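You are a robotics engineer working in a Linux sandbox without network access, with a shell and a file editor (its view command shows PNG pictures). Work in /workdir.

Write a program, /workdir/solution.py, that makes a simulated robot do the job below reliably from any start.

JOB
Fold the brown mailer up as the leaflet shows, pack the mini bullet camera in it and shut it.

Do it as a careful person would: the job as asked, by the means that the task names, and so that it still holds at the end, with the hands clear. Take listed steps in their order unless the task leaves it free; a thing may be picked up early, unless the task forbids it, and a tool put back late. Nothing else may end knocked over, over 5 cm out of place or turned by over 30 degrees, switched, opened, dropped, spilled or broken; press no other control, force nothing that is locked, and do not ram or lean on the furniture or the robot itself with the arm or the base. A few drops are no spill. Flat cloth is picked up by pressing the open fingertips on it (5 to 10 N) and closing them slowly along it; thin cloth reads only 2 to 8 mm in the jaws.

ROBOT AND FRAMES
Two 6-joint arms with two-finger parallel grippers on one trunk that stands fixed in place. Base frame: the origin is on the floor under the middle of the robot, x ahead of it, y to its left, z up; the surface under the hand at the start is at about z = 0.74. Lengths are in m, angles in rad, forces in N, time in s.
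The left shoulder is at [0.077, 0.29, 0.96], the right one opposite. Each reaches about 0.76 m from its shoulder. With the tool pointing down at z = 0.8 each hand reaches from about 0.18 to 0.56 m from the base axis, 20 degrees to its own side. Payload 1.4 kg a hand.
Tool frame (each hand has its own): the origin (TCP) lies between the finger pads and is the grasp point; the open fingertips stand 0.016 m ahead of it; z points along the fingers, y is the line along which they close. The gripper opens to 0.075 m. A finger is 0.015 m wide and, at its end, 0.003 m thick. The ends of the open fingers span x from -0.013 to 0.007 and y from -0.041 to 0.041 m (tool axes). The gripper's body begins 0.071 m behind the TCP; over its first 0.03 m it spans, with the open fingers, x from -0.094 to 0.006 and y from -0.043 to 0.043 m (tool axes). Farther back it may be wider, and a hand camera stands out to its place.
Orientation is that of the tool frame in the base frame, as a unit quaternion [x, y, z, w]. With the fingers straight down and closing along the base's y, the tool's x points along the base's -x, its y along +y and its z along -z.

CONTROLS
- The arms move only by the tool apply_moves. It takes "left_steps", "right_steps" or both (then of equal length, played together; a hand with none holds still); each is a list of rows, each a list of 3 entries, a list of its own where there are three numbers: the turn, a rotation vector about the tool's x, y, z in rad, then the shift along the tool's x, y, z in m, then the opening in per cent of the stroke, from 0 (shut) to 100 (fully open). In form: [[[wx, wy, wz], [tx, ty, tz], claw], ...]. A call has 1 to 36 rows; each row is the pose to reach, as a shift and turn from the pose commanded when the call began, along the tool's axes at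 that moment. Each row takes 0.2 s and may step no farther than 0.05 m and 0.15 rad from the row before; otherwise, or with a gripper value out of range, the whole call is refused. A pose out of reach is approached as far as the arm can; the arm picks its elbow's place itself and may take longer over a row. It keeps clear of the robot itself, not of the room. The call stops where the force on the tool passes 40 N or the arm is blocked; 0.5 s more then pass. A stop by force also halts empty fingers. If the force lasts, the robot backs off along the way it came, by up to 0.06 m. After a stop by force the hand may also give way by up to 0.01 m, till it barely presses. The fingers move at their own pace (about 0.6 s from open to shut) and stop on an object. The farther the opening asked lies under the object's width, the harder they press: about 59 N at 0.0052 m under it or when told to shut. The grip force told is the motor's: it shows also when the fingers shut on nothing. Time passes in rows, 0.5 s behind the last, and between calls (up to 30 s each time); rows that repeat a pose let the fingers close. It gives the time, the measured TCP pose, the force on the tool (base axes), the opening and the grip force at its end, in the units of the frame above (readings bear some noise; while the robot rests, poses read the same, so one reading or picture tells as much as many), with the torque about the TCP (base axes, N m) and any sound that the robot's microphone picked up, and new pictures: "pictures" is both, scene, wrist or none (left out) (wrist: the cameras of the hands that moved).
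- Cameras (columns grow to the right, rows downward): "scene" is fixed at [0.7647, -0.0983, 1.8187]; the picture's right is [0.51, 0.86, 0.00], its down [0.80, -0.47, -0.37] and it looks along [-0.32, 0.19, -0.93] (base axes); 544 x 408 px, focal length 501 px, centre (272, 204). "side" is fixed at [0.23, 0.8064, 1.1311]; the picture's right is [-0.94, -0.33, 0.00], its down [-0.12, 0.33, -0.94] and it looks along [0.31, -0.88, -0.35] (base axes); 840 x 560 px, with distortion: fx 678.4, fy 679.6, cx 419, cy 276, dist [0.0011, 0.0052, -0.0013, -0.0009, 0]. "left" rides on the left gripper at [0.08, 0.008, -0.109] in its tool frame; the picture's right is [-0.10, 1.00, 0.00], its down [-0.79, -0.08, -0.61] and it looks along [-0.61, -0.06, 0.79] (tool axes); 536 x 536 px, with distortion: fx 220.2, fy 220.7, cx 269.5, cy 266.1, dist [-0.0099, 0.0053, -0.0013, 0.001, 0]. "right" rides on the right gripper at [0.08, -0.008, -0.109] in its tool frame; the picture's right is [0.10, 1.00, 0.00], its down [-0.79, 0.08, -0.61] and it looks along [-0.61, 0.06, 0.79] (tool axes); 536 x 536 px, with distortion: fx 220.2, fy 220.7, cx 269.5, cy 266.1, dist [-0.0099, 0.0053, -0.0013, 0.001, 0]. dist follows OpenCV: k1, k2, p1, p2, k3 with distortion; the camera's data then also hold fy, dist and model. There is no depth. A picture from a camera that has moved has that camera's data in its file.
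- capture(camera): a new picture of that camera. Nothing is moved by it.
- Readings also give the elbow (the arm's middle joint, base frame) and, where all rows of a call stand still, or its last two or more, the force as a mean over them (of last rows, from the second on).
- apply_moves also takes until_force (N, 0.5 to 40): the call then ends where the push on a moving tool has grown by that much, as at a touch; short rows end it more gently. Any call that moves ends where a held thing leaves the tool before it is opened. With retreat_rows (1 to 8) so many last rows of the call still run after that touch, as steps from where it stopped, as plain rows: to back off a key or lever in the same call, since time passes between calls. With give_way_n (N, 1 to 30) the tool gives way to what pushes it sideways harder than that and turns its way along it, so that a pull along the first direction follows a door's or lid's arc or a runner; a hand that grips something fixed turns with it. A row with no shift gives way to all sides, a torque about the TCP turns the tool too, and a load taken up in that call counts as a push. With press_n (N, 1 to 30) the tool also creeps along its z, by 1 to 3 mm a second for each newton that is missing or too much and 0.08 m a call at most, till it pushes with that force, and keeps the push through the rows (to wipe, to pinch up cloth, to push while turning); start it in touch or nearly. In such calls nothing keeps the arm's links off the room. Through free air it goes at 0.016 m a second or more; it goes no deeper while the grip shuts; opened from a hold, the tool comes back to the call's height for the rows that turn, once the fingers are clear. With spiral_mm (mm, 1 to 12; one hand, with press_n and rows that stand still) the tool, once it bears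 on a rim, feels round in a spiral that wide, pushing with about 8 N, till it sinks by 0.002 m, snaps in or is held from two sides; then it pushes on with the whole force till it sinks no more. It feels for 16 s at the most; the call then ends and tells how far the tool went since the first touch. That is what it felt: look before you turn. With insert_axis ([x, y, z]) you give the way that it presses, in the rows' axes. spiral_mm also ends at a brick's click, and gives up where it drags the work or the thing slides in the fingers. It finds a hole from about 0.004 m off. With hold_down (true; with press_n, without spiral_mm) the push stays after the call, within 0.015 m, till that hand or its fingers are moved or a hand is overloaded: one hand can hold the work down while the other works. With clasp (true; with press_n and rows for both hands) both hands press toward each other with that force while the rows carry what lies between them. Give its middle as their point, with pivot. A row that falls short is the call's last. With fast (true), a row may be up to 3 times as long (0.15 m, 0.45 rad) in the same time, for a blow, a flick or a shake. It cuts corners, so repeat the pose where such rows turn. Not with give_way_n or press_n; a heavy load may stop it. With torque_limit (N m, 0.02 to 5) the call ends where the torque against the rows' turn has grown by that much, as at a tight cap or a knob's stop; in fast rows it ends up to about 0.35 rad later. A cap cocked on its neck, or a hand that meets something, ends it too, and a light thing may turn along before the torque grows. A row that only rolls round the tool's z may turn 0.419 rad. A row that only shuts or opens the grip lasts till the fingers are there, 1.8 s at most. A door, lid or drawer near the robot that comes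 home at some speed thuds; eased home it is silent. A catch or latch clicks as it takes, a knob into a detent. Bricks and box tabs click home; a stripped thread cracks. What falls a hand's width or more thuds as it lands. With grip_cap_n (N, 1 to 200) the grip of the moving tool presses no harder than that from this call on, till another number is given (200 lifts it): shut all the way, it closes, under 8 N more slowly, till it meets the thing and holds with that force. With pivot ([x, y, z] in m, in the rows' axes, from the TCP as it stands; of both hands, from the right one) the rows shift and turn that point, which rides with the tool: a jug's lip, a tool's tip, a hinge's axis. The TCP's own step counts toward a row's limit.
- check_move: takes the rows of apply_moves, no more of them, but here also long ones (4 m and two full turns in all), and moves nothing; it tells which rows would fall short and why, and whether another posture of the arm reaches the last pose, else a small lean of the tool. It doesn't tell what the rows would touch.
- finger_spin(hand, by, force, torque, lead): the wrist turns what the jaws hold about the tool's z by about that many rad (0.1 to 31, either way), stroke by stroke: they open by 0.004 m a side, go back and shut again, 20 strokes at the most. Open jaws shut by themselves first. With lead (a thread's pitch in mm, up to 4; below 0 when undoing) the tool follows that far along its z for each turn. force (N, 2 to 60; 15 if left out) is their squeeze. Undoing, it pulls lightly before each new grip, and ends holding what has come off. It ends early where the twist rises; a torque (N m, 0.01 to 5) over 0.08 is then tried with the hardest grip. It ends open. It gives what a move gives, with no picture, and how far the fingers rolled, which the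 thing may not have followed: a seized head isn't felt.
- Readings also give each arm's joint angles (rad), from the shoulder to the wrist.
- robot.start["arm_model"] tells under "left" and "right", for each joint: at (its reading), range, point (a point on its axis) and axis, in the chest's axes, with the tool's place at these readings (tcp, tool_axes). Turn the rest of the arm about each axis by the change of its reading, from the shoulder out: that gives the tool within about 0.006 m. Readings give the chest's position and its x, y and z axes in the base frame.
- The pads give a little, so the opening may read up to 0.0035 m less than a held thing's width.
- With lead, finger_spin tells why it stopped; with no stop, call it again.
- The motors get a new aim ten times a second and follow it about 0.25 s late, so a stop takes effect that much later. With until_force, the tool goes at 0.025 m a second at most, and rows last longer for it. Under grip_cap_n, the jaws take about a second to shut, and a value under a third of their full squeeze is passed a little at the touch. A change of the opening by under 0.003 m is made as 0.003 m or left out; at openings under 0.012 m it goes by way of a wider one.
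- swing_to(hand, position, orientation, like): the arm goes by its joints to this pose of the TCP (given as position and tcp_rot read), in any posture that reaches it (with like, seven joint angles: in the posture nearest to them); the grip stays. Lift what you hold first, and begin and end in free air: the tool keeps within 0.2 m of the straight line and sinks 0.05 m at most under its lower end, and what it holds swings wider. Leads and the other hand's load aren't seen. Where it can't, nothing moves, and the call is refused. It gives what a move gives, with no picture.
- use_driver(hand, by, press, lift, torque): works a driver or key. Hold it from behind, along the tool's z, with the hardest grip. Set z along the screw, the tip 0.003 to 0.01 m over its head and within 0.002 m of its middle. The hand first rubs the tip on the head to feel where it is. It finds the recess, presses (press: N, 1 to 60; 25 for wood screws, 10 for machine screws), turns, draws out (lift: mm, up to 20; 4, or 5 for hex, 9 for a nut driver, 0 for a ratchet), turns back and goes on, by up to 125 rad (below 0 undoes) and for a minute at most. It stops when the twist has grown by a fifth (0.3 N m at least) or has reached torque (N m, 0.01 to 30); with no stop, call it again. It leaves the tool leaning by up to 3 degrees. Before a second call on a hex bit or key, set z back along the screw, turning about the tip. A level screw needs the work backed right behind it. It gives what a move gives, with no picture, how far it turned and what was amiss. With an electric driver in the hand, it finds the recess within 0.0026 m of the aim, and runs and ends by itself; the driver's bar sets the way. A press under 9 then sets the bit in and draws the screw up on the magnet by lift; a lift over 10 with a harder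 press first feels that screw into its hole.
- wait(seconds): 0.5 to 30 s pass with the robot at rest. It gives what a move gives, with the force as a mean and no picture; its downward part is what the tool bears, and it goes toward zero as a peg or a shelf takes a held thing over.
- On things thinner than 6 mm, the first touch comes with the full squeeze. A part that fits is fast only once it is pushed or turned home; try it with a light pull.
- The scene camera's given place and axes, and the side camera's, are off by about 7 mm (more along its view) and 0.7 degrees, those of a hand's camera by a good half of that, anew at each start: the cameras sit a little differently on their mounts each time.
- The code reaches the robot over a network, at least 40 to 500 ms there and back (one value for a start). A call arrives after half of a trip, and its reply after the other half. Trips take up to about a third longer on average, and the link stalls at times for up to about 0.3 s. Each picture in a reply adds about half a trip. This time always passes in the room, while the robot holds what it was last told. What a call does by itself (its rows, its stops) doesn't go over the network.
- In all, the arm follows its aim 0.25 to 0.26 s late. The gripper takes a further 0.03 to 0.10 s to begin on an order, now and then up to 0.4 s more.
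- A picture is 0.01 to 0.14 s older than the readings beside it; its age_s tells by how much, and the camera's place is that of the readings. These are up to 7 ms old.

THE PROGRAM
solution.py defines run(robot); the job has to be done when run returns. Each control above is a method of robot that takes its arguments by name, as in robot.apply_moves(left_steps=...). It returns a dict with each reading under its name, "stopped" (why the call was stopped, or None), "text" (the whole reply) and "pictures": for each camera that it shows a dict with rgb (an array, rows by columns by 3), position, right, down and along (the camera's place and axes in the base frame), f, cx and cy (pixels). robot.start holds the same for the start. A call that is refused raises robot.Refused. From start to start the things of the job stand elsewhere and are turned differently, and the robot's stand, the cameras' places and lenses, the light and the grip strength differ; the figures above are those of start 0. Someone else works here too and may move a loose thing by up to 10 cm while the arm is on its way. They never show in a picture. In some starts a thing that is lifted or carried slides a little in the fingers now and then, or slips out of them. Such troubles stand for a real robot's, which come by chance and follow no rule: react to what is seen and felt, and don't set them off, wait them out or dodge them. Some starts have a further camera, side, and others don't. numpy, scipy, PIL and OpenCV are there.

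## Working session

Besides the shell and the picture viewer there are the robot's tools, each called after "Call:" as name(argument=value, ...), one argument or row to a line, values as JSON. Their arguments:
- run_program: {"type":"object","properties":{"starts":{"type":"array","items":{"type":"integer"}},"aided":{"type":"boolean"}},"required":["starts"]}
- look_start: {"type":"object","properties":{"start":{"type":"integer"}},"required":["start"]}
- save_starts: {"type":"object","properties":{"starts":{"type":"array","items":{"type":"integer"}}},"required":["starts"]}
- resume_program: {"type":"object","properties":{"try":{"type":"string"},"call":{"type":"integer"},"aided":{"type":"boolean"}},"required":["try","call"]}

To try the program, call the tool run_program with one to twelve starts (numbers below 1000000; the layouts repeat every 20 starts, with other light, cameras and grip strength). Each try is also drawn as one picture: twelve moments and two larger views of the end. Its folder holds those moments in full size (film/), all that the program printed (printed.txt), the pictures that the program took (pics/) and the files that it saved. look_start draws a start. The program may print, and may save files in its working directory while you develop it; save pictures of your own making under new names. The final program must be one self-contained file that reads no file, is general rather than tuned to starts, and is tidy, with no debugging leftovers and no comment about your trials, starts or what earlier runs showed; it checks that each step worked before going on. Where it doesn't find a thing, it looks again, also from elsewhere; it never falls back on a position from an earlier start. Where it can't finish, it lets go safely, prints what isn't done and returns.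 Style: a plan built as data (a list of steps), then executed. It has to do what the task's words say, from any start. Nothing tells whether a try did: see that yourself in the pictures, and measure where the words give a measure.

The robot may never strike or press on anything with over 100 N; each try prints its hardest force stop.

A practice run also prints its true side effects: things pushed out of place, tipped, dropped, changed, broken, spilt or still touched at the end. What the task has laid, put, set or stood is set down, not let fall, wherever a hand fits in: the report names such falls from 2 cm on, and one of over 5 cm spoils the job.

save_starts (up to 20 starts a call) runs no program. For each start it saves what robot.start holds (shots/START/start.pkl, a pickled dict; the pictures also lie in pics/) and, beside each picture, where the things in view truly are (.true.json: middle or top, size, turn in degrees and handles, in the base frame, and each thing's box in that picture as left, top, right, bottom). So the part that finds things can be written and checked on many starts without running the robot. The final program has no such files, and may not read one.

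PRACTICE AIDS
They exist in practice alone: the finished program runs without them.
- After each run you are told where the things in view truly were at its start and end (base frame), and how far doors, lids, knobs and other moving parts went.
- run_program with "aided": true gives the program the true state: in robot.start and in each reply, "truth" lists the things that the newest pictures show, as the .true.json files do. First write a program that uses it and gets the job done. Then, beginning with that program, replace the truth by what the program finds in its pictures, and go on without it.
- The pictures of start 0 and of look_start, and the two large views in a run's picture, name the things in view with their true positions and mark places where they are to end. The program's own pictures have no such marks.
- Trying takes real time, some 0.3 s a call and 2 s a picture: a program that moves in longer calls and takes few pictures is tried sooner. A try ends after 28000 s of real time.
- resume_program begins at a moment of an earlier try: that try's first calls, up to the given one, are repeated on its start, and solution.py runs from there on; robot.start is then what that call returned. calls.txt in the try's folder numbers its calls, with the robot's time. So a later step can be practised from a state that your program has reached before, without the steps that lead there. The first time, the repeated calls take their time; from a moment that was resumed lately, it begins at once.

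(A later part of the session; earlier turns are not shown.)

```bash
cd /workdir && cut -c1-130 runs/079*/dev.txt
```

```text
  L0 #273 ssr q0.92 0s | fw=84 bw=51 lfe=83 lbe=80 rfe=84 rbe=87 @417 28 -3 | d -5 -10 -2  
  L1 #280 ssl q0.97 1s | bw=86 rbe=85 @417 27 -3 | d -5 -10 -2  
  L2 #284 ssl q0.97 0s |  @417 27 -3 | d -5 -9 -2 rwt-3 
  L3 #291 ssl q0.97 1s | low=12 lwt=6 liw=6 @417 25 -3 | d -6 -10 -2 low-3 liw+6 rwt-4 
    #293 sweep tip -5 83 14 err 2 3 2 F -2 0 2 w26.1 g0 | 89.0 90.7 72.1 lfe=90 lbe=89 low=89 lwt=91 liw=72 @414 23 -1
MARK 293
   stop #294: stopped in row 3 (left hand): the held thing left the tool; the commanded pose is now the measured o
    #297 squeeze tip -8 90 13 err 0 3 1 F -2 2 4 w8.7 g34 | 90.4 68.7 111.4 lwt=69 liw=111 @417 24 -3
    #299 w11.6 tip -8 89 14 err 0 2 0 F 0 1 -2 w9.9 g1 | 90.4 69.6 109.9  @417 24 -3
    #301 down tip -8 89 11 err 0 3 2 F -1 2 4 w9.9 g1 | 90.0 73.5 106.5 lwt=74 liw=106 @417 24 -3
    #303 w10.8 tip -12 89 12 err -4 2 -2 F 0 1 -0 w11.1 g1 | 89.8 73.7 105.3  @417 24 -3
    #305 down tip -11 89 9 err -3 2 -0 F 0 0 3 w11.1 g2 | 90.0 75.4 103.7 lwt=75 liw=104 @417 24 -3
    #307 w10.0 tip -12 89 9 err -4 2 -4 F 1 0 -0 w10.5 g1 | 89.9 76.0 103.9  @416 24 -3
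    #309 down tip -13 89 8 err -5 3 -1 F -1 1 3 w10.2 g2 | 89.7 76.3 103.7  @416 24 -3
    #311 w9.2 tip -13 89 9 err -5 2 -5 F 0 2 1 w9.6 g5 | 90.4 76.4 103.9  @416 24 -3
    #313 down tip -14 89 8 err -6 3 -1 F -3 3 5 w9.6 g4 | 90.4 76.4 103.9  @416 24 -3
    #315 w8.4 tip -15 89 10 err -7 2 -4 F 0 2 0 w9.0 g30 | 90.4 75.9 104.4  @416 23 -3
    #317 down tip -15 89 9 err -7 3 -0 F -1 3 5 w9.0 g30 | 90.4 75.9 104.4  @416 23 -3
    #319 open tip -14 88 10 err -6 2 -2 F 0 1 0 w33.9 g0 | 89.7 75.5 103.6  @416 23 -3
    #321 left tip -46 86 70 err -1 -1 -1 F 2 -2 -2 w33.9 g0 | 89.7 75.5 103.6  @416 23 -3
    #325 let go tip -74 291 163 err 0 0 -1 F -1 0 -1 w74.7 g0 | 89.7 75.5 103.6  @416 24 -3
END []
```

```bash
cd /workdir && wc -l src/*.py && cat src/d_steps.py
```

```text
  492 src/a_core.py
  393 src/b_sight.py
  366 src/d_steps.py
  467 src/e_job.py
 1718 total
# ---------------------------------------------------------------- the hands' ways

FINGER = 3.0        # the thickness of a fingertip
SIDE_CREASES = ('outer wall', 'wall top', 'inner wall')
FREE_AHEAD = 550.0  # the leaflet stands beyond this
BLADE = np.vstack([np.linspace((tip, y, 16), (root, 2 * y, -71), 40) for tip, root in [(5, 6), (-9, -60)] for y in (-FINGER, FINGER)])


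def stance(lean=0.0, tilt=0.0, roll=90.0, azimuth=0.0):
    """The hand leans toward the azimuth and tilts to the right of it; with a roll of +-90 its jaws close along the azimuth."""
    return turn(z=azimuth) @ turn(y=lean) @ turn(x=tilt) @ turn(z=roll)


def steps_between(first, last, step):
    return np.linspace(first, last, int(np.ceil(abs(last - first) / step)) + 1)


def pinch_ways(mailer, name, along, flip, lean, tilt, dip=4.0, press=31.0):
    """Bends a flap up with one hand: one fingertip stands behind the crease, the other takes the edge, and the hand rolls."""
    crease, length, angle = mailer.crease(name), PANELS[name].length, mailer.angles[name]
    inset = min(STROKE - 7 - length * cos(angle), 28)
    level = -dip if length * sin(angle) < 6 else 2

    def pinch(roll, width, push=0.0, lift=0.0):
        return aim(crease, (-inset, along, CARD / 2 + lift), stance(-roll, tilt, 90 * flip), width, flip, (0, 0, -push))

    depth = length * sin(angle - max(level, -2)) - inset * sin(level)
    rolling = []
    for roll in steps_between(level, lean, 0.6):
        slope = np.degrees(np.arcsin(min((depth + inset * sin(roll)) / length, 0.8)))
        rolling.append(pinch(roll, length * cos(slope) + inset * cos(roll), press - max(roll, 0) / 8).opened(0))
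    return {'above': [pinch(level, STROKE, lift=20 + length * sin(angle))],
            'land': [pinch(level, STROKE, press)],
            'shut': rolling[:1], 'roll': rolling[1:], 'unroll': [pinch(lean / 2, STROKE, 14)],
            'leave': [pinch(0, STROKE, 4), pinch(0, STROKE, lift=length + 10)]}


@dataclass
class Grip:
    """How a hand holds a panel by its edge: where its fingertips are, and how it is tilted in the panel's plane."""
    side: str
    panel: str
    out: float
    along: float = 0.0
    tilt: float = 0.0
    flip: int = 1

    def on(self, mailer, width=0.0, press=0.0, moment=np.zeros(3)):
        face = mailer.face(self.panel)
        return aim(face, (self.out, self.along, 0), stance(90, self.tilt, 90 * self.flip), width,
                   force=face[2, :3] * -press, moment=moment @ face[:3, :3])


def bearing(state, name, out, along, attitude, push=0.0, width=0.0, finger=0):
    """A finger bears on a flap's outer face, its tip behind the point (out, along); `attitude` is in the mailer's frame."""
    face = state.face(name)
    point = place(inverse(state.frame) @ face, (out, along, 0))
    tool = aim(state.frame, point, attitude, width, finger).tool
    blade = BLADE * (1, 0.5 if finger else 1, 1) + (0, finger * (width + FINGER) / 2, 0)
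    own, (low, high) = place(inverse(face) @ tool, blade), PANELS[name].bounds
    over = np.all((own[:, :2] > low) & (own[:, :2] < high), axis=1)
    tool = shift(*-face[:3, 2] * (own[over, 2].max() + CARD / 2)) @ tool
    tool = shift(z=max(0, TABLE_Z + 4 - place(tool, blade)[:, 2].min())) @ tool
    force = face[:3, 2] * push
    return Aim(tool, width, force, np.cross(tool[:3, :3] @ (TIP + (0, finger * width / 2, 0)), force))


def floor_ways(mailer, side, u=15.0, v=45.0, tilt=30.0, lean=0.0, press=25.0):
    """The shut fingers press the floor down, from the hand's own side."""
    s = SIDES[side]

    def at(push=0.0):
        return aim(mailer.frame, (u, s * v, CARD), stance(lean, -s * tilt, -90 * s), force=(0, 0, -push))

    return {'above': [at().moved(z=70).drawn_back(20)], 'land': [at(press)], 'leave': [at(), at().moved(z=70).drawn_back(30)]}


def middle_ways(mailer, side):
    return floor_ways(mailer, side, 14, 8, 34, press=28)


def raise_ways(mailer, station, final, angle, tilt, flip):
    """Raises the back wall by its left ear: the mailer slides to its station, then the ear straightens as the wall comes over."""
    name = 'left back ear'
    grip = Grip('left', name, 27, -4, tilt, flip)

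    def at(wall, part=1.0):
        state = mailer.toward(station, part).folded({'back wall': wall, name: np.interp(wall, (36, 92), (angle, 0))})
        return grip.on(state, press=wall / 15, moment=-state.crease('back wall')[:3, 1] * 1.5 * mailer.spring('back wall', wall))

    sliding = [at(np.interp(part, (0, 1), (mailer.angles['back wall'], 36)), part) for part in np.linspace(0, 1, 7)]
    upright = mailer.toward(station, 1).folded({'back wall': 77, name: 16})
    easing = [grip.on(upright.folded({'back wall': wall, name: (118 - wall) / 3}), press=wall / 30) for wall in (118, 104, 90, 78)]
    easing += [grip.on(upright.toward(final, part)) for part in (0.5, 1)]
    reach, opened = Aim(sliding[0].tool, 64), Aim(easing[-1].tool, 30)
    return {'above': [reach.moved(z=50)], 'reach': [reach], 'shut': sliding[:1], 'slide': sliding[1:],
            'rise': [at(wall) for wall in steps_between(42, 104, 6)], 'over': [at(wall) for wall in steps_between(110, 130, 7)],
            'ease': easing, 'open': [opened], 'leave': [opened.drawn_back(45), opened.drawn_back(45).moved(-90, 50, 15)]}


def front_wall_ways(mailer, most, along=42, tilt=37):
    """One finger scoops the lifted front wall up and over, and presses it down so far that it stays upright."""
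    name = 'front wall'

    def at(angle, push=1.0):
        lean, width, out = (np.interp(angle, (30, 70, 130), keys) for keys in ((-29, -12, -5), (46, 36, 26), (50, 45, 44)))
        force = push * max(mailer.spring(name, angle), 0) / 34
        return bearing(mailer.folded({name: angle}), name, out, -along, stance(lean, -tilt, -90), force, width, -1)

    outward, rest = mailer.crease(name)[:3, 0], mailer.angles[name]
    first, last = at(rest, 0).moved(*18 * outward), at(88, 0).moved(*10 * outward)
    return {'above': [first.moved(z=40)], 'reach': [first], 'lift': [at(angle) for angle in steps_between(rest, max(rest, 60), 4)],
            'sweep': [at(angle) for angle in steps_between(max(rest, 60), 112, 6)],
            'flatten': [at(angle) for angle in (122, 132, 140, 147, most)],
            'leave': [at(angle, 0) for angle in (130, 115, 100)] + [last, last.moved(z=45)]}


def nudge_ways(mailer, side, angle):
    """Pushes the front wall to an angle near its own, from the inside or from the outside."""
    s = SIDES[side]
    inward = 1 if angle > mailer.angles['front wall'] else -1

    def at(wall, clear=0.0):
        face = mailer.folded({'front wall': wall}).face('front wall')
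        u, _, z = place(inverse(mailer.frame) @ face, (52, 0, 0))
        return aim(mailer.frame, (u - inward * (6 + clear), s * 45, z - 10), stance(-8, -s * 22, -90 * s))

    first = at(mailer.angles['front wall'], 14)
    return {'above': [first.moved(z=45)], 'reach': [first], 'sweep': [at(angle).pushing(mailer.frame[:3, 0] * 3 * inward)],
            'leave': [first, first.moved(z=45)]}


EAR = {  # at three angles of the ear: the hand's lean, tilt and roll, how far the wall gives, and the height of the push
    'back': [(-12, -28, -28), (42, 36, 5), (0, 0, 0), (74, 74, 56), (26, 23, 22)],
    'front': [(-12, -5, 0), (30, 34, 30), (90, 90, 90), (87, 87, 72), (18, 18, 22)]}


def ear_ways(mailer, side, wall, most):
    """Sweeps an ear round to the inner face of its wall, pushing low so that the wall gives little."""
    name, s, back = f'{side} {wall} ear', SIDES[side], 1 if wall == 'back' else -1
    rest = mailer.angles[name]

    def at(angle, push=True):
        lean, tilt, roll, upright, height = (np.interp(angle, (0, 60, 150), keys) for keys in EAR[wall])
        upright, height = (np.interp(angle - rest, (0, 20), pair) for pair in ((mailer.angles[f'{wall} wall'], upright), (height + 5 + 5 * back, height)))
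        state = mailer.folded({name: angle, f'{wall} wall': upright})
        return bearing(state, name, 36, s * back * (29.5 - height), stance(lean, -s * tilt, -s * roll), push * max(mailer.spring(name, angle), 0) / 28)

    first, last = at(rest), at(75, False)
    behind = first.moved(*-15 * mailer.face(name)[:3, 2])
    clear = last.moved(*mailer.frame[:3, 1] * s * 12)
    return {'above': [behind.drawn_back(70)], 'reach': [behind, first],
            'sweep': [at(angle) for angle in steps_between(rest, most, 10)[1:]],
            'leave': [at(angle, False) for angle in (135, 115, 95)] + [clear, clear.drawn_back(60)]}


def tipped(mailer, side, angle):
    """The mailer, tipped about the edge of its floor on that side."""
    s = SIDES[side]
    return Mailer(mailer.frame @ shift(y=s * 93) @ turn(x=-s * angle) @ shift(y=-s * 93), mailer.angles)


def upright_ways(mailer, side, press=20.0):
    """Takes a folded back ear and presses it down, which holds the mailer and keeps its back wall nearly upright."""
    name, s = f'{side} back ear', SIDES[side]
    grip = Grip(side, name, 28, -s * 2, s * 48, -s)
    reach = grip.on(mailer, 36)
    walls = steps_between(mailer.angles['back wall'], 91, 8)
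    states = [mailer.folded({'back wall': wall, name: ear}) for wall, ear in zip(walls, np.linspace(mailer.angles[name], 86, len(walls)))]
    rising = [grip.on(state, press=push) for state, push in zip(states, np.linspace(3, press, len(walls)))]
    eased = states[-1].folded({'back wall': 85})
    lever = place(mailer.frame, (50, s * 45, 0)) - place(grip.on(eased).tool, TIP)
    spread = grip.on(eased, press=14, moment=np.cross(lever, (0, 0, -14)))
    opened = grip.on(eased, 30)
    return {'above': [reach.drawn_back(45)], 'reach': [reach], 'shut': rising[:1], 'rise': rising[1:] + [spread],
            'tip': [grip.on(tipped(eased, side, 9), press=6)], 'level': [spread], 'open': [opened.opened(0), opened], 'leave': [opened.drawn_back(60)]}


def steady_ways(mailer, side, press=10.0, u=-18.0, lean=-43.0, z=26.0):
    """Takes the mailer by a finished side."""
    s = SIDES[side]

    def at(state, width=0.0, push=0.0):
        return aim(state.frame, (u, s * 90, z), stance(lean, 0, 0), width, force=(0, 0, -push))

    reach = at(mailer, 40)
    above = reach.drawn_back(30).moved(z=35)
    return {'above': [above], 'reach': [reach], 'shut': [at(mailer)], 'rise': [at(mailer, push=press)],
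            'tip': [at(tipped(mailer, side, 9), push=press / 2)], 'level': [at(mailer, push=press)],
            'open': [at(mailer), reach], 'leave': [above]}


def roll_ways(mailer, side, u=-8.0):
    """Lifts a side by its inner wall and rolls it over the ears; the jaws open round it on the way and squeeze it.

    A side that is curled already is pushed up by its outer wall.
    """
    s = SIDES[side]
    names = [f'{side} {part}' for part in SIDE_CREASES]
    rest = np.array([mailer.angles[name] for name in names])

    def at(angles, out, lean, tilt, width, push, finger=-1):
        state = mailer.folded(dict(zip(names, np.maximum(angles, rest))))
        return bearing(state, names[1 - finger], out, -s * u, stance(-lean, -s * tilt, 0), push, width, s * finger)

    path = [at(key[:3], *key[3:]) for key in ROLL if key[0] > min(rest[0], 85) - 12]
    if rest[1:].sum() > 45:
        path = [at((wall, 0, 0), 46, 32, 42, 36, 2, 1) for wall in steps_between(rest[0], 92, 10)]
        path += [at((92, 0, 0), 46, 32, tilt, width, 2, 1) for tilt, width in ((30, 48), (18, 56))]
        path += [at(key[:3], *key[3:]) for key in ROLL[11:]]
    before = path[0].moved(*s * 40 * mailer.frame[:3, 1])
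    low = Aim(path[-1].tool, 7).moved(z=2)
    return {'above': [before.moved(z=40)], 'reach': [before, path[0]], 'sweep': path[1:-1],
            'squeeze': [low.opened(width) for width in (18, 13, 7) for _ in range(3)],
            'open': [low.opened(34)], 'leave': [low.opened(34).drawn_back(70)]}


ROLL = [  # the three creases; where the finger bears; lean, tilt, opening; push
    (12, 6, 6, 35, 5, 42, 0, 0), (24, 7, 7, 34, 8, 42, 0, 1), (36, 7, 6, 32, 11, 42, 0, 1), (48, 6, 5, 30, 14, 40, 0, 1),
    (60, 6, 5, 28, 18, 37, 0, 1), (72, 6, 4, 25, 22, 33, 0, 1), (84, 6, 4, 22, 26, 28, 0, 2), (92, 12, 7, 20, 30, 22, 10, 3),
    (92, 30, 10, 20, 32, 16, 30, 3), (92, 48, 10, 20, 32, 13, 44, 3), (92, 64, 10, 20, 32, 12, 50, 4), (91, 82, 12, 21, 32, 11, 54, 4),
    (91, 96, 14, 23, 32, 10, 54, 5), (90, 94, 30, 34, 32, 8, 50, 2), (90, 92, 42, 45, 32, 6, 44, 2), (90, 92, 58, 49, 32, 3, 34, 2),
    (90, 90, 70, 51, 32, 1, 26, 2), (90, 90, 84, 50, 32, 0, 14, 0)]


def seat_ways(mailer, side, press, u=0.0):
    """Presses on a rolled side's inner edge, which drives its tabs into the floor's slots."""
    goal = aim(mailer.frame, (u, SIDES[side] * 85, 63), stance(-22, -5 * SIDES[side], -90 * SIDES[side]), force=(0, 0, -press))
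    return {'above': [goal.moved(z=30)], 'land': [goal], 'leave': [goal.moved(), goal.moved(z=30).drawn_back(20)]}


def item_ways(frame, tilt, flip, lean, opening=70.0, lift=25.0):
    """Takes or leaves the camera, which lies along the frame's y; the hand tilts along it."""
    def at(width, up=0.0):
        attitude = stance(lean, tilt, 90 * flip)
        return aim(frame, place(attitude, (0, 0, -12)) + (0, 0, ITEM[2] / 2 + up), attitude, width)

    return {'above': [at(opening, 150)], 'reach': [at(opening)], 'shut': [at(0)], 'lifted': [at(0, lift)]}


def wing_ways(mailer, side, height=45.0, tilt=67.0, flip=-1):
    """Sweeps a wing round with one finger while the other opens behind the lid, and squeezes it flat."""
    name, s = f'{side} lid wing', SIDES[side]
    lid = mailer.angles['back wall'] + mailer.angles['lid'] - 90

    def at(angle, width, push=True):
        force = push * max(mailer.spring(name, angle), 0) / 33
        giving = np.interp(angle - mailer.angles[name], (0, 15), (0, 12)) * max(cos(angle), 0) * push
        state = mailer.folded({name: angle, 'lid': mailer.angles['lid'] + giving})
        return bearing(state, name, np.interp(angle, (100, 150), (40, 33)), s * (50 - height), stance(-lid, -s * tilt, 90 * s * flip), force, width, s * flip)

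    def width(angle):
        return np.interp(angle, (20, 70, 110, 130, 150, 166), (0, 60, 60, 46, 28, 11))

    first = at(mailer.angles[name], width(mailer.angles[name]))
    behind = first.moved(*-16 * mailer.face(name)[:3, 2])
    last = at(105, 56, False)
    outward = s * 50 * mailer.frame[:3, 1]
    return {'above': [behind.moved(*outward)], 'reach': [behind, first],
            'sweep': [at(angle, width(angle)) for angle in steps_between(mailer.angles[name], 135, 10)[1:]],
            'squeeze': [at(angle, width(angle), False) for angle in (150, 166)],
            'leave': [at(135, 44, False), last, last.moved(*outward)]}


def tuck_ways(mailer, most=110.0, lid=-30.0, along=40.0, tilt=-50.0, flip=1):
    """Takes the tuck flap by its edge and bends it forward while the lid is drawn back."""
    name = 'tuck flap'
    grip = Grip('left', name, 28, along, tilt, flip)

    def at(angle, lean, width=0.0, bend=True):
        state = mailer.folded({name: angle, 'lid': lean})
        return grip.on(state, width, moment=-state.crease(name)[:3, 1] * mailer.spring(name, angle) * bend)

    angles = steps_between(mailer.angles[name], most, 8)
    lids = np.linspace(mailer.angles['lid'], lid, len(angles))
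    reach, last = at(angles[0], lids[0], 44, False), at(KEPT * (most - ELASTIC), lid / 4, 40, False)
    return {'above': [reach.drawn_back(45)], 'reach': [reach], 'shut': [at(angles[0], lids[0])],
            'bend': [at(*pair) for pair in zip(angles, lids)], 'ease': [last.opened(0)], 'open': [last], 'leave': [last.drawn_back(45)]}


def rim_ways(mailer, side, press=20.0, u=8.0, tilt=22.0, lean=-8.0):
    """Holds the mailer down by the top of a side wall, beside the lid's wing."""
    s = SIDES[side]
    goal = aim(mailer.frame, (u, s * 91, 62), stance(lean, -s * tilt, 0), 7, force=(0, -s * press / 8, -press))
    beside = goal.moved(*s * 25 * mailer.frame[:3, 1] + (0, 0, 22))
    return {'above': [beside], 'land': [goal], 'leave': [goal.moved(), beside]}


CLOSE = [  # the lid's and the tuck flap's angles; how far below the ridge the two fingers bear
    (8, 68, 37, 20), (18, 76, 37, 21), (28, 82, 37, 22), (35, 90, 37, 24), (39, 102, 37, 28), (42, 114, 37, 32),
    (44, 126, 36, 35), (47, 137, 35, 36), (55, 137, 35, 38), (63, 134, 35, 41), (71, 126, 33, 43)]


def lid_at(mailer, angle, tuck):
    return mailer.folded({'lid': angle + 90 - mailer.angles['back wall'], 'tuck flap': tuck})


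def outside_of(mailer, name, out, along):
    """A point on a panel's outer face, in the mailer's frame."""
    return place(inverse(mailer.frame) @ mailer.face(name), (out, along, -CARD / 2))


def close_ways(mailer, along=30.0):
    """The jaws pinch the ridge between lid and tuck flap and take it down till the flap is inside; the far finger presses the lid home."""
    rest = mailer.angles['back wall'] + mailer.angles['lid'] - 90, mailer.angles['tuck flap']

    def pinch(lid, tuck, near, far):
        lid, tuck = np.maximum((lid, tuck), rest)
        state, tilt = lid_at(mailer, lid, tuck), np.interp(lid, (0, 28, 35, 42), (40, 22, 14, 0))
        near, far = outside_of(state, 'tuck flap', near, along), outside_of(state, 'lid', PANELS['lid'].length - far, along)
        du, _, dz = far - near
        spare = np.interp(tuck, (90, 114), (8, 0))
        push = (np.interp(tuck, (85, 110), (0, 2)), 0, -2)
        return aim(mailer.frame, near + (0, 0, 7 * sin(tilt)), stance(-max(atan(dz, du), 0), -tilt, -90), np.hypot(du, dz) + spare, -1, push)

    def lower(lid, lean, width, push=3.0):
        return aim(mailer.frame, outside_of(lid_at(mailer, lid, 90), 'lid', 64, along), stance(lean, 0, -90), width, 1, (0, 0, -push))

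    first = pinch(*rest, 37, 12)
    return {'above': [first.moved(z=25)], 'reach': [first], 'tilt': [pinch(*key) for key in CLOSE[:4]], 'tuck': [pinch(*key) for key in CLOSE[4:]],
            'lower': [lower(75, -20, 46), lower(78, -5, 70), lower(90, -3, 70), lower(90, -3, 70, 8)], 'leave': [lower(90, -3, 70, 0), lower(90, -3, 70).moved(z=50)]}


def lid_ways(mailer, press=10.0):
    """Presses a lid home whose flaps are inside."""
    goal = aim(mailer.frame, (-28, 10, 61), stance(-5, -10, -90), force=(0, 0, -press))
    return {'above': [goal.moved(z=55)], 'reach': [goal.moved(z=3), goal], 'leave': [goal.moved(), goal.moved(z=55)]}


def carry_states(mailer, station, limit=np.inf):
    """The mailer on its way to another place, never farther out than `limit`."""
    distance, angle = gap(mailer.frame, mailer.toward(station, 1).frame)
    states = [mailer.toward(station, part) for part in steps_between(0, 1, 1 / max(distance / 30, angle / 8, 1))]
    return [Mailer(shift(x=min(0, limit - state.corners()[:, 0].max())) @ state.frame, state.angles) for state in states]


HANDLES = [Grip('left', name, 27, along, tilt, flip) for name, along, tilts, flip in [
    ('left outer wall', 18, (-43, -55), -1), ('front wall', 0, (10, -10, 25), 1), ('left back ear', 0, (42, 55, 65, 30), -1)] for tilt in tilts]


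def handles(mailer):
    """The grips that the mailer can be slid by, the firmest first."""
    rolled, raised = mailer.angles['left outer wall'] > 80, mailer.angles['front wall'] > 50
    return [grip for grip in HANDLES if {'left outer wall': rolled, 'front wall': raised}.get(grip.panel, not rolled)]


def carry_ways(mailer, station, grip):
    """Slides the mailer to a station."""
    states = carry_states(mailer, station)
    reach, opened = grip.on(mailer, 36), grip.on(states[-1], 30)
    return {'above': [reach.drawn_back(60)], 'reach': [reach], 'shut': [grip.on(mailer)],
            'carry': [grip.on(state, press=2) for state in states], 'open': [opened], 'leave': [opened.drawn_back(60)]}


def drag_ways(mailer, station, angle, tilt, high):
    """Takes the lifted left back ear and draws the blank to a station by it, which bends the ear upright."""
    name = 'left back ear'
    grip = Grip('left', name, (4 + 20 * cos(angle)) / sin(angle), 6, tilt, -1)
    taken = mailer.folded({name: max(angle, mailer.angles[name])})
    reach, outward = grip.on(taken, 40), taken.crease(name)[:3, 0] * 35
    states = carry_states(taken, station, max(mailer.corners()[:, 0].max(), FREE_AHEAD))
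    bends = np.linspace(taken.angles[name], 98, len(states))
    eased = grip.on(states[-1].folded({name: 62}))
    return {'above': [reach.moved(*outward + (0, 0, high))], 'reach': [reach.moved(*outward), reach], 'shut': [grip.on(taken, press=1)],
            'carry': [grip.on(state.folded({name: bend}), press=1) for state, bend in zip(states, bends)],
            'ease': [eased], 'open': [eased.opened(18)], 'leave': [eased.opened(18).drawn_back(70)]}
```

```bash
cd /workdir && cat src/e_job.py
```

```text
# ---------------------------------------------------------------- the job

RAISING, RAISED, BENCH = np.array([(350, 80, 42), (355, 30, 0), (425, 20, -2)], float)     # x, y, heading
ANYWHERE, NEAR, CLOSE_BY = np.inf, (40, 45, 20), (25, 25, 7)     # how far from the bench the mailer may be
ASIDE = shift(420, -420, TABLE_Z)


def hovering(x, y, z):
    return Aim(shift(x, y, z) @ DOWN, STROKE)


class Job:
    def __init__(self, robot):
        self.arms = Arms(robot)
        self.eyes = Eyes(self.arms)
        self.item = None            # the bullet camera's frame, where it was last seen
        self.taken = None           # while it is carried: the ways that put it back
        self.holding = None         # the hand that holds the mailer, and the function that lays out its ways
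        self.held = {}              # those ways
        self.resting = set()
        self.clicks = dict.fromkeys(SIDES, 0)
        self.seated = {side: [] for side in SIDES}      # where each side has been pressed home

    @property
    def mailer(self):
        return self.eyes.belief.mailer

    def angle(self, name):
        return self.eyes.belief[name][0]

    def is_at(self, station, within):
        return np.all(np.abs(self.eyes.belief['mailer'] - station) < within)

    # ---- looking and getting there

    def look(self, *outcomes, slid=4.0, hands=SIDES):
        self.eyes.look([*self.eyes.fixed, *hands], slid, outcomes or [{}])

    def correct(self, side):
        self.arms.correct(side, np.radians(self.eyes.belief[f'{side} joints']))

    def travel(self, side, goal, load=0.0):
        other = OTHER[side]
        self.resting.discard(side)
        self.correct(side)
        self.arms.travel(side, goal, Obstacles(FURNITURE + self.mailer.blocks(), balls(other, self.arms.arm[other].aim, True), load))

    def rest(self, side):
        if side not in self.resting:
            self.travel(side, hovering(360, 310 * SIDES[side], 920))
            self.resting.add(side)

    def approach(self, side, make, see=None, **choices):
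        """Goes above a place of work, looks from there, and lays out the hand's ways from what it sees."""
        for _ in range(4):
            choice = easiest(side, partial(make, self.mailer), **choices)
            self.travel(side, *make(self.mailer, **choice)['above'])
            (see or partial(self.look, slid=1.5, hands=[side]))()
            self.correct(side)
            ways = make(self.mailer, **choice)
            if gap(self.arms.tool(side), ways['above'][0].tool)[0] < 20:
                self.arms.move(side, ways['above'], rest=0)
                return ways
        raise Trouble('things keep moving')

    def grasp(self, side, ways, force=200):
        self.arms.move(side, ways['reach'], pace=12)
        self.arms.move(side, ways['shut'], pace=100, rest=3, grip=force)

    def prepare(self, side, make):
        """Has the hand that does no work hold the mailer in the given way, or else rest."""
        if self.holding != (side, make):
            self.let_go()
            self.rest(OTHER[side] if make else side)
            if make:
                self.hold(side, make)

    def hold(self, side, make):
        self.held = self.approach(side, partial(make, side=side))
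        self.holding = side, make
        if 'land' in self.held:
            self.arms.press(side, *self.held['land'])
        else:
            self.grasp(side, self.held)
            self.arms.move(side, self.held['rise'])
        self.look({'back wall': 86} if make is upright_ways else {}, hands=[OTHER[side]])

    def let_go(self):
        if self.holding:
            side = self.holding[0]
            self.rest(OTHER[side])
            self.arms.move(side, self.held.get('open', []) + self.held['leave'], pace=25)
            if self.holding[1] is upright_ways and not any(self.clicks.values()):
                self.eyes.expect('back wall', 68, 6)
            self.holding = None

    def back_off(self):
        """Sets down what is carried and frees both hands, the one that holds the mailer last."""
        if self.taken:
            with suppress(Trouble):
                self.travel('right', *self.taken['lifted'], load=ITEM[1] / 2)
            self.put_item(self.taken)
        for side in sorted(SIDES, key=lambda side: bool(self.holding) and side == self.holding[0]):
            if self.holding and side == self.holding[0]:
                with suppress(Trouble):
                    self.let_go()
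            if side not in self.resting:
                self.arms.withdraw(side)
                with suppress(Trouble):
                    self.rest(side)
        self.holding = None

    def recover(self):
        """Frees the hands and looks anew, if need be from other places."""
        self.back_off()
        for side, y in ((None, 0), ('left', 130), ('right', -110), ('left', 30)):
            with suppress(Trouble):
                if side:
                    self.rest(OTHER[side])
                    self.travel(side, hovering(320, y, 990))
                return self.look(slid=10)
        raise Trouble('the mailer is not found')

    # ---- the bullet camera

    def survey(self, _):
        for side in ('right', 'left'):
            self.arms.travel(side, hovering(340, 340 * SIDES[side], 950), Obstacles(FURNITURE))
        self.eyes.find_blank('scene', 240, 60)
        x, y, _ = self.eyes.belief['mailer']
        x, y = np.clip(x + 10, 320, 390), np.clip(y + 70, 180, 310)
        for side, across in (('left', y), ('right', y - 310)):
            self.travel(side, hovering(x, across, 950))
            self.eyes.find_blank(side, 60, 10)
        if 'side' in self.eyes.fixed:
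            try:
                self.eyes.find_blank('side', 40, 5)
            except Trouble:
                self.eyes.fixed.remove('side')
        self.find_item()

    def find_item(self):
        for y in (None, -200, -400, -30):
            if y:
                self.rest('left')
                self.travel('right', hovering(390, y, 950))
            self.eyes.take(['scene', 'right'])
            frame = self.eyes.item((440, -200), 330, 0.72)
            if frame is not None:
                self.item = frame
                return
        raise Trouble('the bullet camera is not seen')

    def see_item(self):
        self.eyes.take(['right'])
        frame = self.eyes.item(self.item[:2, 3], 42, 0.33)
        if frame is None:
            return self.find_item()
        self.item = frame @ turn(z=180 * round((heading(self.item) - heading(frame)) / 180))

    def take_item(self, side, **choices):
        """Lifts the camera a little; tells the hand's attitude to it."""
        chosen = {}

        def make(_, half, **attitude):
            chosen.update(attitude)
            return item_ways(self.item @ turn(z=half), **attitude)

        ways = self.approach(side, make, self.see_item, half=(0, 180), **choices)
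        self.grasp(side, ways, 30)
        self.taken = ways
        self.arms.move(side, ways['lifted'])
        return chosen

    def put_item(self, ways):
        """Takes the camera to a place and sets it down, unless it has slipped out on the way."""
        self.arms.move('right', ways['lifted'], pace=30)
        if self.arms.width('right') > 30:
            self.arms.move('right', [ways['shut'][0].moved(z=-1)], pace=10)
            self.arms.move('right', ways['reach'], rest=3)
        self.taken = None
        self.arms.move('right', ways['above'])

    def set_aside(self, side):
        attitude = self.take_item(side, tilt=(0, 15, 30, -15, -30), flip=(1, -1), lean=(0, -10, 10))
        here = self.arms.arm[side].aim

        def make(half):
            ways = item_ways(ASIDE @ turn(z=half), **attitude)
            return {**ways, 'lifted': [here.toward(ways['lifted'][0], part) for part in np.linspace(0.1, 1, 10)]}

        self.put_item(make(**easiest(side, make, half=(0, 180, 25, -25, 155, -155))))
        self.item = ASIDE
        self.see_item()

    def pack(self, side):
        def inside():
            return self.mailer.frame @ shift(2, 0, CARD) @ turn(z=-8)

        attitude = self.take_item(side, tilt=(25,), flip=(1,), lean=(-10,))
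        beside = item_ways(shift(y=-180) @ inside(), **attitude)['lifted'][0]
        self.arms.move(side, [beside], pace=30, rest=0)
        self.travel(side, *item_ways(inside(), lift=85, **attitude)['lifted'], load=ITEM[1] / 2)
        self.look(hands=[side])
        self.correct(side)
        self.item = inside()
        self.put_item(item_ways(self.item, opening=56, lift=85, **attitude))
        self.see_item()
        self.look()

    def is_aside(self):
        return self.item[1, 3] < -350

    def is_packed(self):
        inside = inverse(self.mailer.frame) @ self.item
        return abs(inside[0, 3]) < 20 and abs(inside[1, 3]) < 28

    # ---- the folds

    def pinch_up(self, side, name, along, lean, flips, squeeze):
        arms = self.arms
        ways = self.approach(side, partial(pinch_ways, name=name, along=along), lean=(lean, lean - 6, lean - 12), tilt=(0, -10, 10, -20, 20), flip=flips)
        higher = arms.press(side, *ways['land'])
        ways = {key: [replace(goal, tool=shift(z=higher) @ goal.tool) for goal in way] for key, way in ways.items()}
        with suppress(Trouble):     # a finger that slips off the edge may stop the arm
            arms.move(side, ways['shut'], pace=100, rest=3, grip=squeeze)
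            if arms.width(side) > 30:
                arms.move(side, ways['roll'])
                arms.move(side, ways['unroll'], pace=30)
        arms.move(side, ways['leave'], pace=30)
        self.look({name: max(self.angle(name), 20)}, slid=8)

    def drag(self, side):
        ways = self.approach(side, partial(drag_ways, station=RAISING), high=(45, 20), angle=(50, 60, 70, 80), tilt=(0, -10, 10, -15, 20))
        self.grasp(side, ways)
        for part in ('carry', 'ease', 'open', 'leave'):
            self.arms.move(side, ways[part], rest=2)
        x, y, _ = place(ways['ease'][0].tool, TIP) - place(turn(z=RAISING[2]), (78, 100, 0))
        self.eyes.expect('mailer', (x, y, RAISING[2]), 10)
        self.look({'left back ear': 50}, slid=12)

    def raise_back(self, side):
        arms, other = self.arms, OTHER[side]
        ways = self.approach(side, partial(raise_ways, station=RAISED, final=BENCH + (10, -2, 5), angle=70, tilt=42, flip=-1))
        self.grasp(side, ways)
        arms.move(side, ways['slide'])
        self.eyes.expect('mailer', RAISED, 8)
        self.look({'back wall': 30, 'left back ear': 70}, slid=10, hands=[other])
        floor = self.approach(other, partial(floor_ways, side=other, u=-28, v=-10, tilt=25, lean=-10, press=20))
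        arms.press(other, *floor['land'])
        arms.move(side, ways['rise'])
        arms.move(other, [floor['leave'][0].moved(*away) for away in ((0, 0, 0), (-30, -40, 70), (-50, -150, 120))])
        arms.move(side, ways['over'])
        arms.settle(side, 16, 2)
        arms.move(side, ways['ease'])
        arms.move(side, ways['open'], rest=3)
        arms.move(side, ways['leave'])
        self.eyes.expect('mailer', BENCH, 10)
        self.look({'back wall': 66, 'left back ear': 18}, slid=12)

    def raise_front(self, side, most):
        arms = self.arms
        ways = self.approach(side, partial(front_wall_ways, most=most))
        arms.follow(side, ways['reach'], 2)
        arms.move(side, ways['lift'], pace=10)
        if arms.miss(side) > 20:
            raise Trouble('the finger is caught')
        arms.move(side, ways['sweep'])
        arms.follow(side, ways['flatten'], 19)
        arms.move(side, ways['leave'], pace=25)
        self.look({'front wall': 86, 'left front ear': -10, 'right front ear': -10})

    def sweep(self, side, make, bent, most=12.0):
        ways = self.approach(side, partial(make, side=side))
        self.arms.move(side, ways['reach'], pace=12)
        self.arms.move(side, ways['sweep'], pace=12 if 'squeeze' in ways else 20)
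        if most:
            self.arms.settle(side, most)
        if 'squeeze' in ways:
            self.arms.move(side, ways['squeeze'], pace=12, rest=2, grip=200)
        self.arms.move(side, ways['leave'], pace=25)
        self.look(bent)

    def roll(self, side):
        arms, other, names = self.arms, OTHER[side], [f'{side} {name}' for name in SIDE_CREASES]
        ways = self.approach(side, partial(roll_ways, side=side))
        rest, clicks = {name: self.angle(name) for name in names}, arms.clicks
        flat = rest[names[0]] < 24
        if flat:
            arms.move(other, self.held['tip'], pace=10)
        arms.move(side, ways['reach'], pace=15)
        if flat:
            arms.move(other, self.held['level'], pace=10)
            self.look(dict(zip(names, (11, 6, 6))), hands=[side])
            if self.angle(names[0]) < 5 or not 80 < self.angle('back wall') < 93:
                raise Trouble('the mailer has slipped')
            self.correct(side)
            ways = roll_ways(self.mailer.folded(rest), side)
        arms.move(side, ways['sweep'], pace=10, grip=200)
        if arms.miss(side) < 18:
            arms.move(side, ways['squeeze'], pace=10)
        arms.move(side, ways['open'], rest=2)
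        arms.move(side, ways['leave'])
        self.clicks[side] += arms.clicks - clicks
        self.look(*(dict(zip(names, angles)) for angles in ((90, 78, 102), (55, 47, 67))))

    def seat(self, side):
        arms, clicks = self.arms, self.arms.clicks
        u = (0, 22, -22)[len(self.seated[side]) % 3]
        ways = self.approach(side, partial(seat_ways, side=side, press=8, u=u))
        higher = arms.press(side, *ways['land'])
        for press in (18, 26, 34):
            goal = seat_ways(self.mailer, side, press, u)['land'][0]
            arms.move(side, [replace(goal, tool=shift(z=higher) @ goal.tool)], rest=2)
            if self.clicks[side] + arms.clicks - clicks >= 2:
                break
        arms.move(side, ways['leave'])
        self.seated[side].append(u)
        self.clicks[side] += arms.clicks - clicks
        self.look(*({f'{side} {name}': angle for name, angle in zip(SIDE_CREASES, angles)} for angles in ((90, 84, 96), (55, 47, 67))))

    def set_straight(self, within):
        """Slides the mailer back to where both hands reach all of it."""
        for _ in range(2):
            if self.is_at(BENCH, within):
                return
            self.prepare('right', None)
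            ways = self.approach('left', partial(carry_ways, station=BENCH), grip=handles(self.mailer))
            self.grasp('left', ways)
            self.arms.move('left', ways['carry'])
            self.arms.settle('left', 4)
            self.arms.move('left', ways['open'], rest=3)
            self.arms.move('left', ways['leave'])
            self.eyes.expect('mailer', BENCH, 8)
            self.look(slid=10)

    def bend_tuck(self, side):
        ways = self.approach(side, tuck_ways)
        self.grasp(side, ways)
        for part in ('bend', 'ease', 'open', 'leave'):
            self.arms.move(side, ways[part], rest=2)
        self.look({'tuck flap': 53, 'lid': -2})

    def close(self, side):
        arms, other = self.arms, OTHER[side]
        ways = self.approach(side, close_ways)
        arms.move(side, ways['reach'], pace=12)
        arms.move(side, ways['tilt'], pace=10)
        self.look({'lid': max(self.angle('lid'), 37), 'tuck flap': 82}, hands=[other])
        self.hold(other, rim_ways)
        self.correct(side)
        ways = close_ways(self.mailer)
        arms.follow(side, ways['tuck'], 7)
        arms.move(side, ways['lower'], pace=10)
        arms.move(side, ways['leave'], pace=10)
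        self.eyes.expect('lid', 80, 5)
        self.let_go()
        self.rest(other)
        self.look({'lid': 85, 'tuck flap': 88})

    def press_lid(self, side):
        ways = self.approach(side, lid_ways)
        self.arms.move(side, ways['reach'], pace=8, rest=3)
        self.arms.move(side, ways['leave'])
        self.rest(side)
        self.look({'lid': 90})


# ---------------------------------------------------------------- the plan

@dataclass
class Step:
    goal: str
    hand: str
    act: callable
    done: callable
    hold: callable = None   # how the other hand holds the mailer meanwhile
    within: tuple = CLOSE_BY
    back: int = 0           # how many steps to go back when it fails
    tries: int = 3
    needed: bool = True


def bent(name, least, most=180):
    return lambda job: least < job.angle(name) < most


def ear_step(side, wall):
    name = f'{side} {wall} ear'
    make = partial(ear_ways, wall=wall, most={'front': 148, 'back': 160}[wall])
    return Step(f'fold the {name} in', side, partial(Job.sweep, make=make, bent={name: 82}), bent(name, 70), floor_ways, tries=4)


def side_steps(side, hold):
    return [Step(f'roll the {side} side over its ears', side, Job.roll,
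                 lambda job: job.clicks[side] or job.angle(f'{side} outer wall') > 82, hold, back=int(hold is upright_ways), tries=5),
            Step(f'click the {side} tabs into their slots', side, Job.seat,
                 lambda job: job.seated[side] and job.clicks[side] >= 2, None if hold is upright_ways else hold, NEAR, back=1)]


def wing_step(side):
    name = f'{side} lid wing'
    return Step(f'bend the {name}', side, partial(Job.sweep, make=wing_ways, bent={name: 87}, most=0), bent(name, 76), steady_ways)


PLAN = [
    Step('find the blank and the bullet camera', 'left', Job.survey, lambda job: job.item is not None, within=ANYWHERE),
    Step('set the bullet camera aside', 'right', Job.set_aside, Job.is_aside, within=ANYWHERE, tries=5),
    Step('lift the left back ear', 'left', partial(Job.pinch_up, name='left back ear', along=6, lean=42, flips=(-1, 1), squeeze=9),
         bent('left back ear', 19), within=ANYWHERE, tries=8),
    Step('draw the blank within reach of both hands', 'left', Job.drag,
         lambda job: job.is_at(RAISING, (55, 35, 10)) and job.angle('left back ear') > 32, within=ANYWHERE, back=1, tries=4),
    Step('raise the back wall', 'left', Job.raise_back, bent('back wall', 48), within=ANYWHERE, back=2),
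    Step('lift the front wall', 'left', partial(Job.pinch_up, name='front wall', along=-40, lean=33, flips=(1,), squeeze=11),
         bent('front wall', 14), within=NEAR, tries=10),
    Step('raise the front wall', 'left', partial(Job.raise_front, most=154), bent('front wall', 74), middle_ways, NEAR, back=1, tries=4),
    Step('crease the front wall further', 'left', partial(Job.raise_front, most=161), bent('front wall', 83.5), middle_ways, NEAR,
         tries=1, needed=False),
    ear_step('left', 'front'),
    ear_step('left', 'back'),
    ear_step('right', 'front'),
    ear_step('right', 'back'),
    Step('set the front wall upright', 'right', partial(Job.sweep, make=partial(nudge_ways, angle=96), bent={'front wall': 85}, most=0),
         bent('front wall', 83), floor_ways, tries=2, needed=False),
    *side_steps('left', upright_ways),
    *side_steps('right', steady_ways),
    Step('pack the bullet camera', 'right', Job.pack, Job.is_packed, tries=5),
    Step('bend the tuck flap', 'left', Job.bend_tuck, bent('tuck flap', 40), steady_ways),
    wing_step('left'),
    wing_step('right'),
    Step('lower the lid with its flaps inside', 'left', Job.close, bent('lid', 70), tries=4),
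    Step('press the lid home', 'left', Job.press_lid, bent('lid', 87), within=ANYWHERE, back=1),
]


def execute(job, plan):
    """Does each step that is not done yet. Returns the steps that are left."""
    tried, number = [0] * len(plan), 0
    with suppress(Trouble, job.arms.robot.Refused):
        while number < len(plan):
            step = plan[number]
            spent = tried[number] == step.tries
            if step.done(job) or spent and not step.needed:
                number += 1
                continue
            if spent:
                break
            tried[number] += 1
            try:
                job.set_straight(step.within)
                job.prepare(OTHER[step.hand], step.hold)
                step.act(job, step.hand)
            except (Trouble, job.arms.robot.Refused) as trouble:
                print(f'{step.goal}: {trouble}')
                job.recover()
            if not step.done(job):
                number -= step.back
    return plan[number:]


def run(robot):
    job = Job(robot)
    left = execute(job, PLAN)
    with suppress(Trouble, robot.Refused):
        job.back_off()
    for step in left:
        print('not done:', step.goal)
```

```bash
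cd /workdir && cat dev/y5.py; cat dev/ed.py; cat dev/build.py
```

```text
def experiment(job,D):
    side='left'; arms=job.arms; other='right'
    job.prepare('right', upright_ways)
    names=[f'{side} {n}' for n in SIDE_CREASES]
    ways=job.approach(side, partial(roll_ways, side=side))
    rest={n:job.angle(n) for n in names}
    arms.move(other, job.held['tip'], pace=10); arms.move(side, ways['reach'], pace=15); arms.move(other, job.held['level'], pace=10)
    job.look(dict(zip(names,(11,6,6))),hands=[side]); job.correct(side); ways=roll_ways(job.mailer.folded(rest), side)
    job.ways=ways
    arms.move(side, ways['sweep'], pace=10, grip=200); tell(job,D,side,'sweep'); mark(job,D)
    low=ways['squeeze'][0]
    arms.move(side,ways['squeeze'],pace=10); tell(job,D,side,'squeeze')
    for w in (11.6,10.8,10,9.2,8.4):
        arms.move(side,[low.moved(z=2).opened(15)]*2+[low.moved(z=2).opened(w)]*2,pace=10); tell(job,D,side,'w%.1f'%w)
        arms.move(side,[low.moved(z=-3).opened(w)],pace=3); tell(job,D,side,'down')
    arms.move(side,ways['open'],rest=2); tell(job,D,side,'open')
    arms.move(side,ways['leave']); tell(job,D,side,'left')
    job.let_go(); tell(job,D,side,'let go')
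    job.back_off=lambda:0
A,B,D,E='src/a_core.py','src/b_sight.py','src/d_steps.py','src/e_job.py'
def sub(f,a,b):
    s=open(f).read(); assert s.count(a)==1,(f,a,s.count(a)); open(f,'w').write(s.replace(a,b))
def cut(f,a,z,b):
    s=open(f).read(); assert s.count(a)==1,(f,a,s.count(a)); i=s.index(a); j=s.index(z,i); open(f,'w').write(s[:i]+b+s[j:])
"""build.py ["key=value, ..."] [state.pkl] [experiment.py]: makes a dev solution.py;  build.py final: the tidy one"""
import sys,glob,py_compile,pickle
src='\n\n'.join(open(f).read() for f in sorted(glob.glob('/workdir/src/*.py')))
if sys.argv[1:]!=['final']:
    st=[open(a,'rb').read() for a in sys.argv[2:] if a.endswith('.pkl')]; st=st[0] if st else None
    if st: print('resume at call',pickle.loads(st)['n'])
    src+='\n\n'+open('/workdir/dev/devjob.py').read()+'\nOPT.update(dict(%s))\nSTATE=%r\n'%(sys.argv[1] if len(sys.argv)>1 else '',st)
    src+=''.join(open(a).read() for a in sys.argv[2:] if a.endswith('.py'))
open('/workdir/solution.py','w').write(src)
py_compile.compile('/workdir/solution.py',doraise=True)
```

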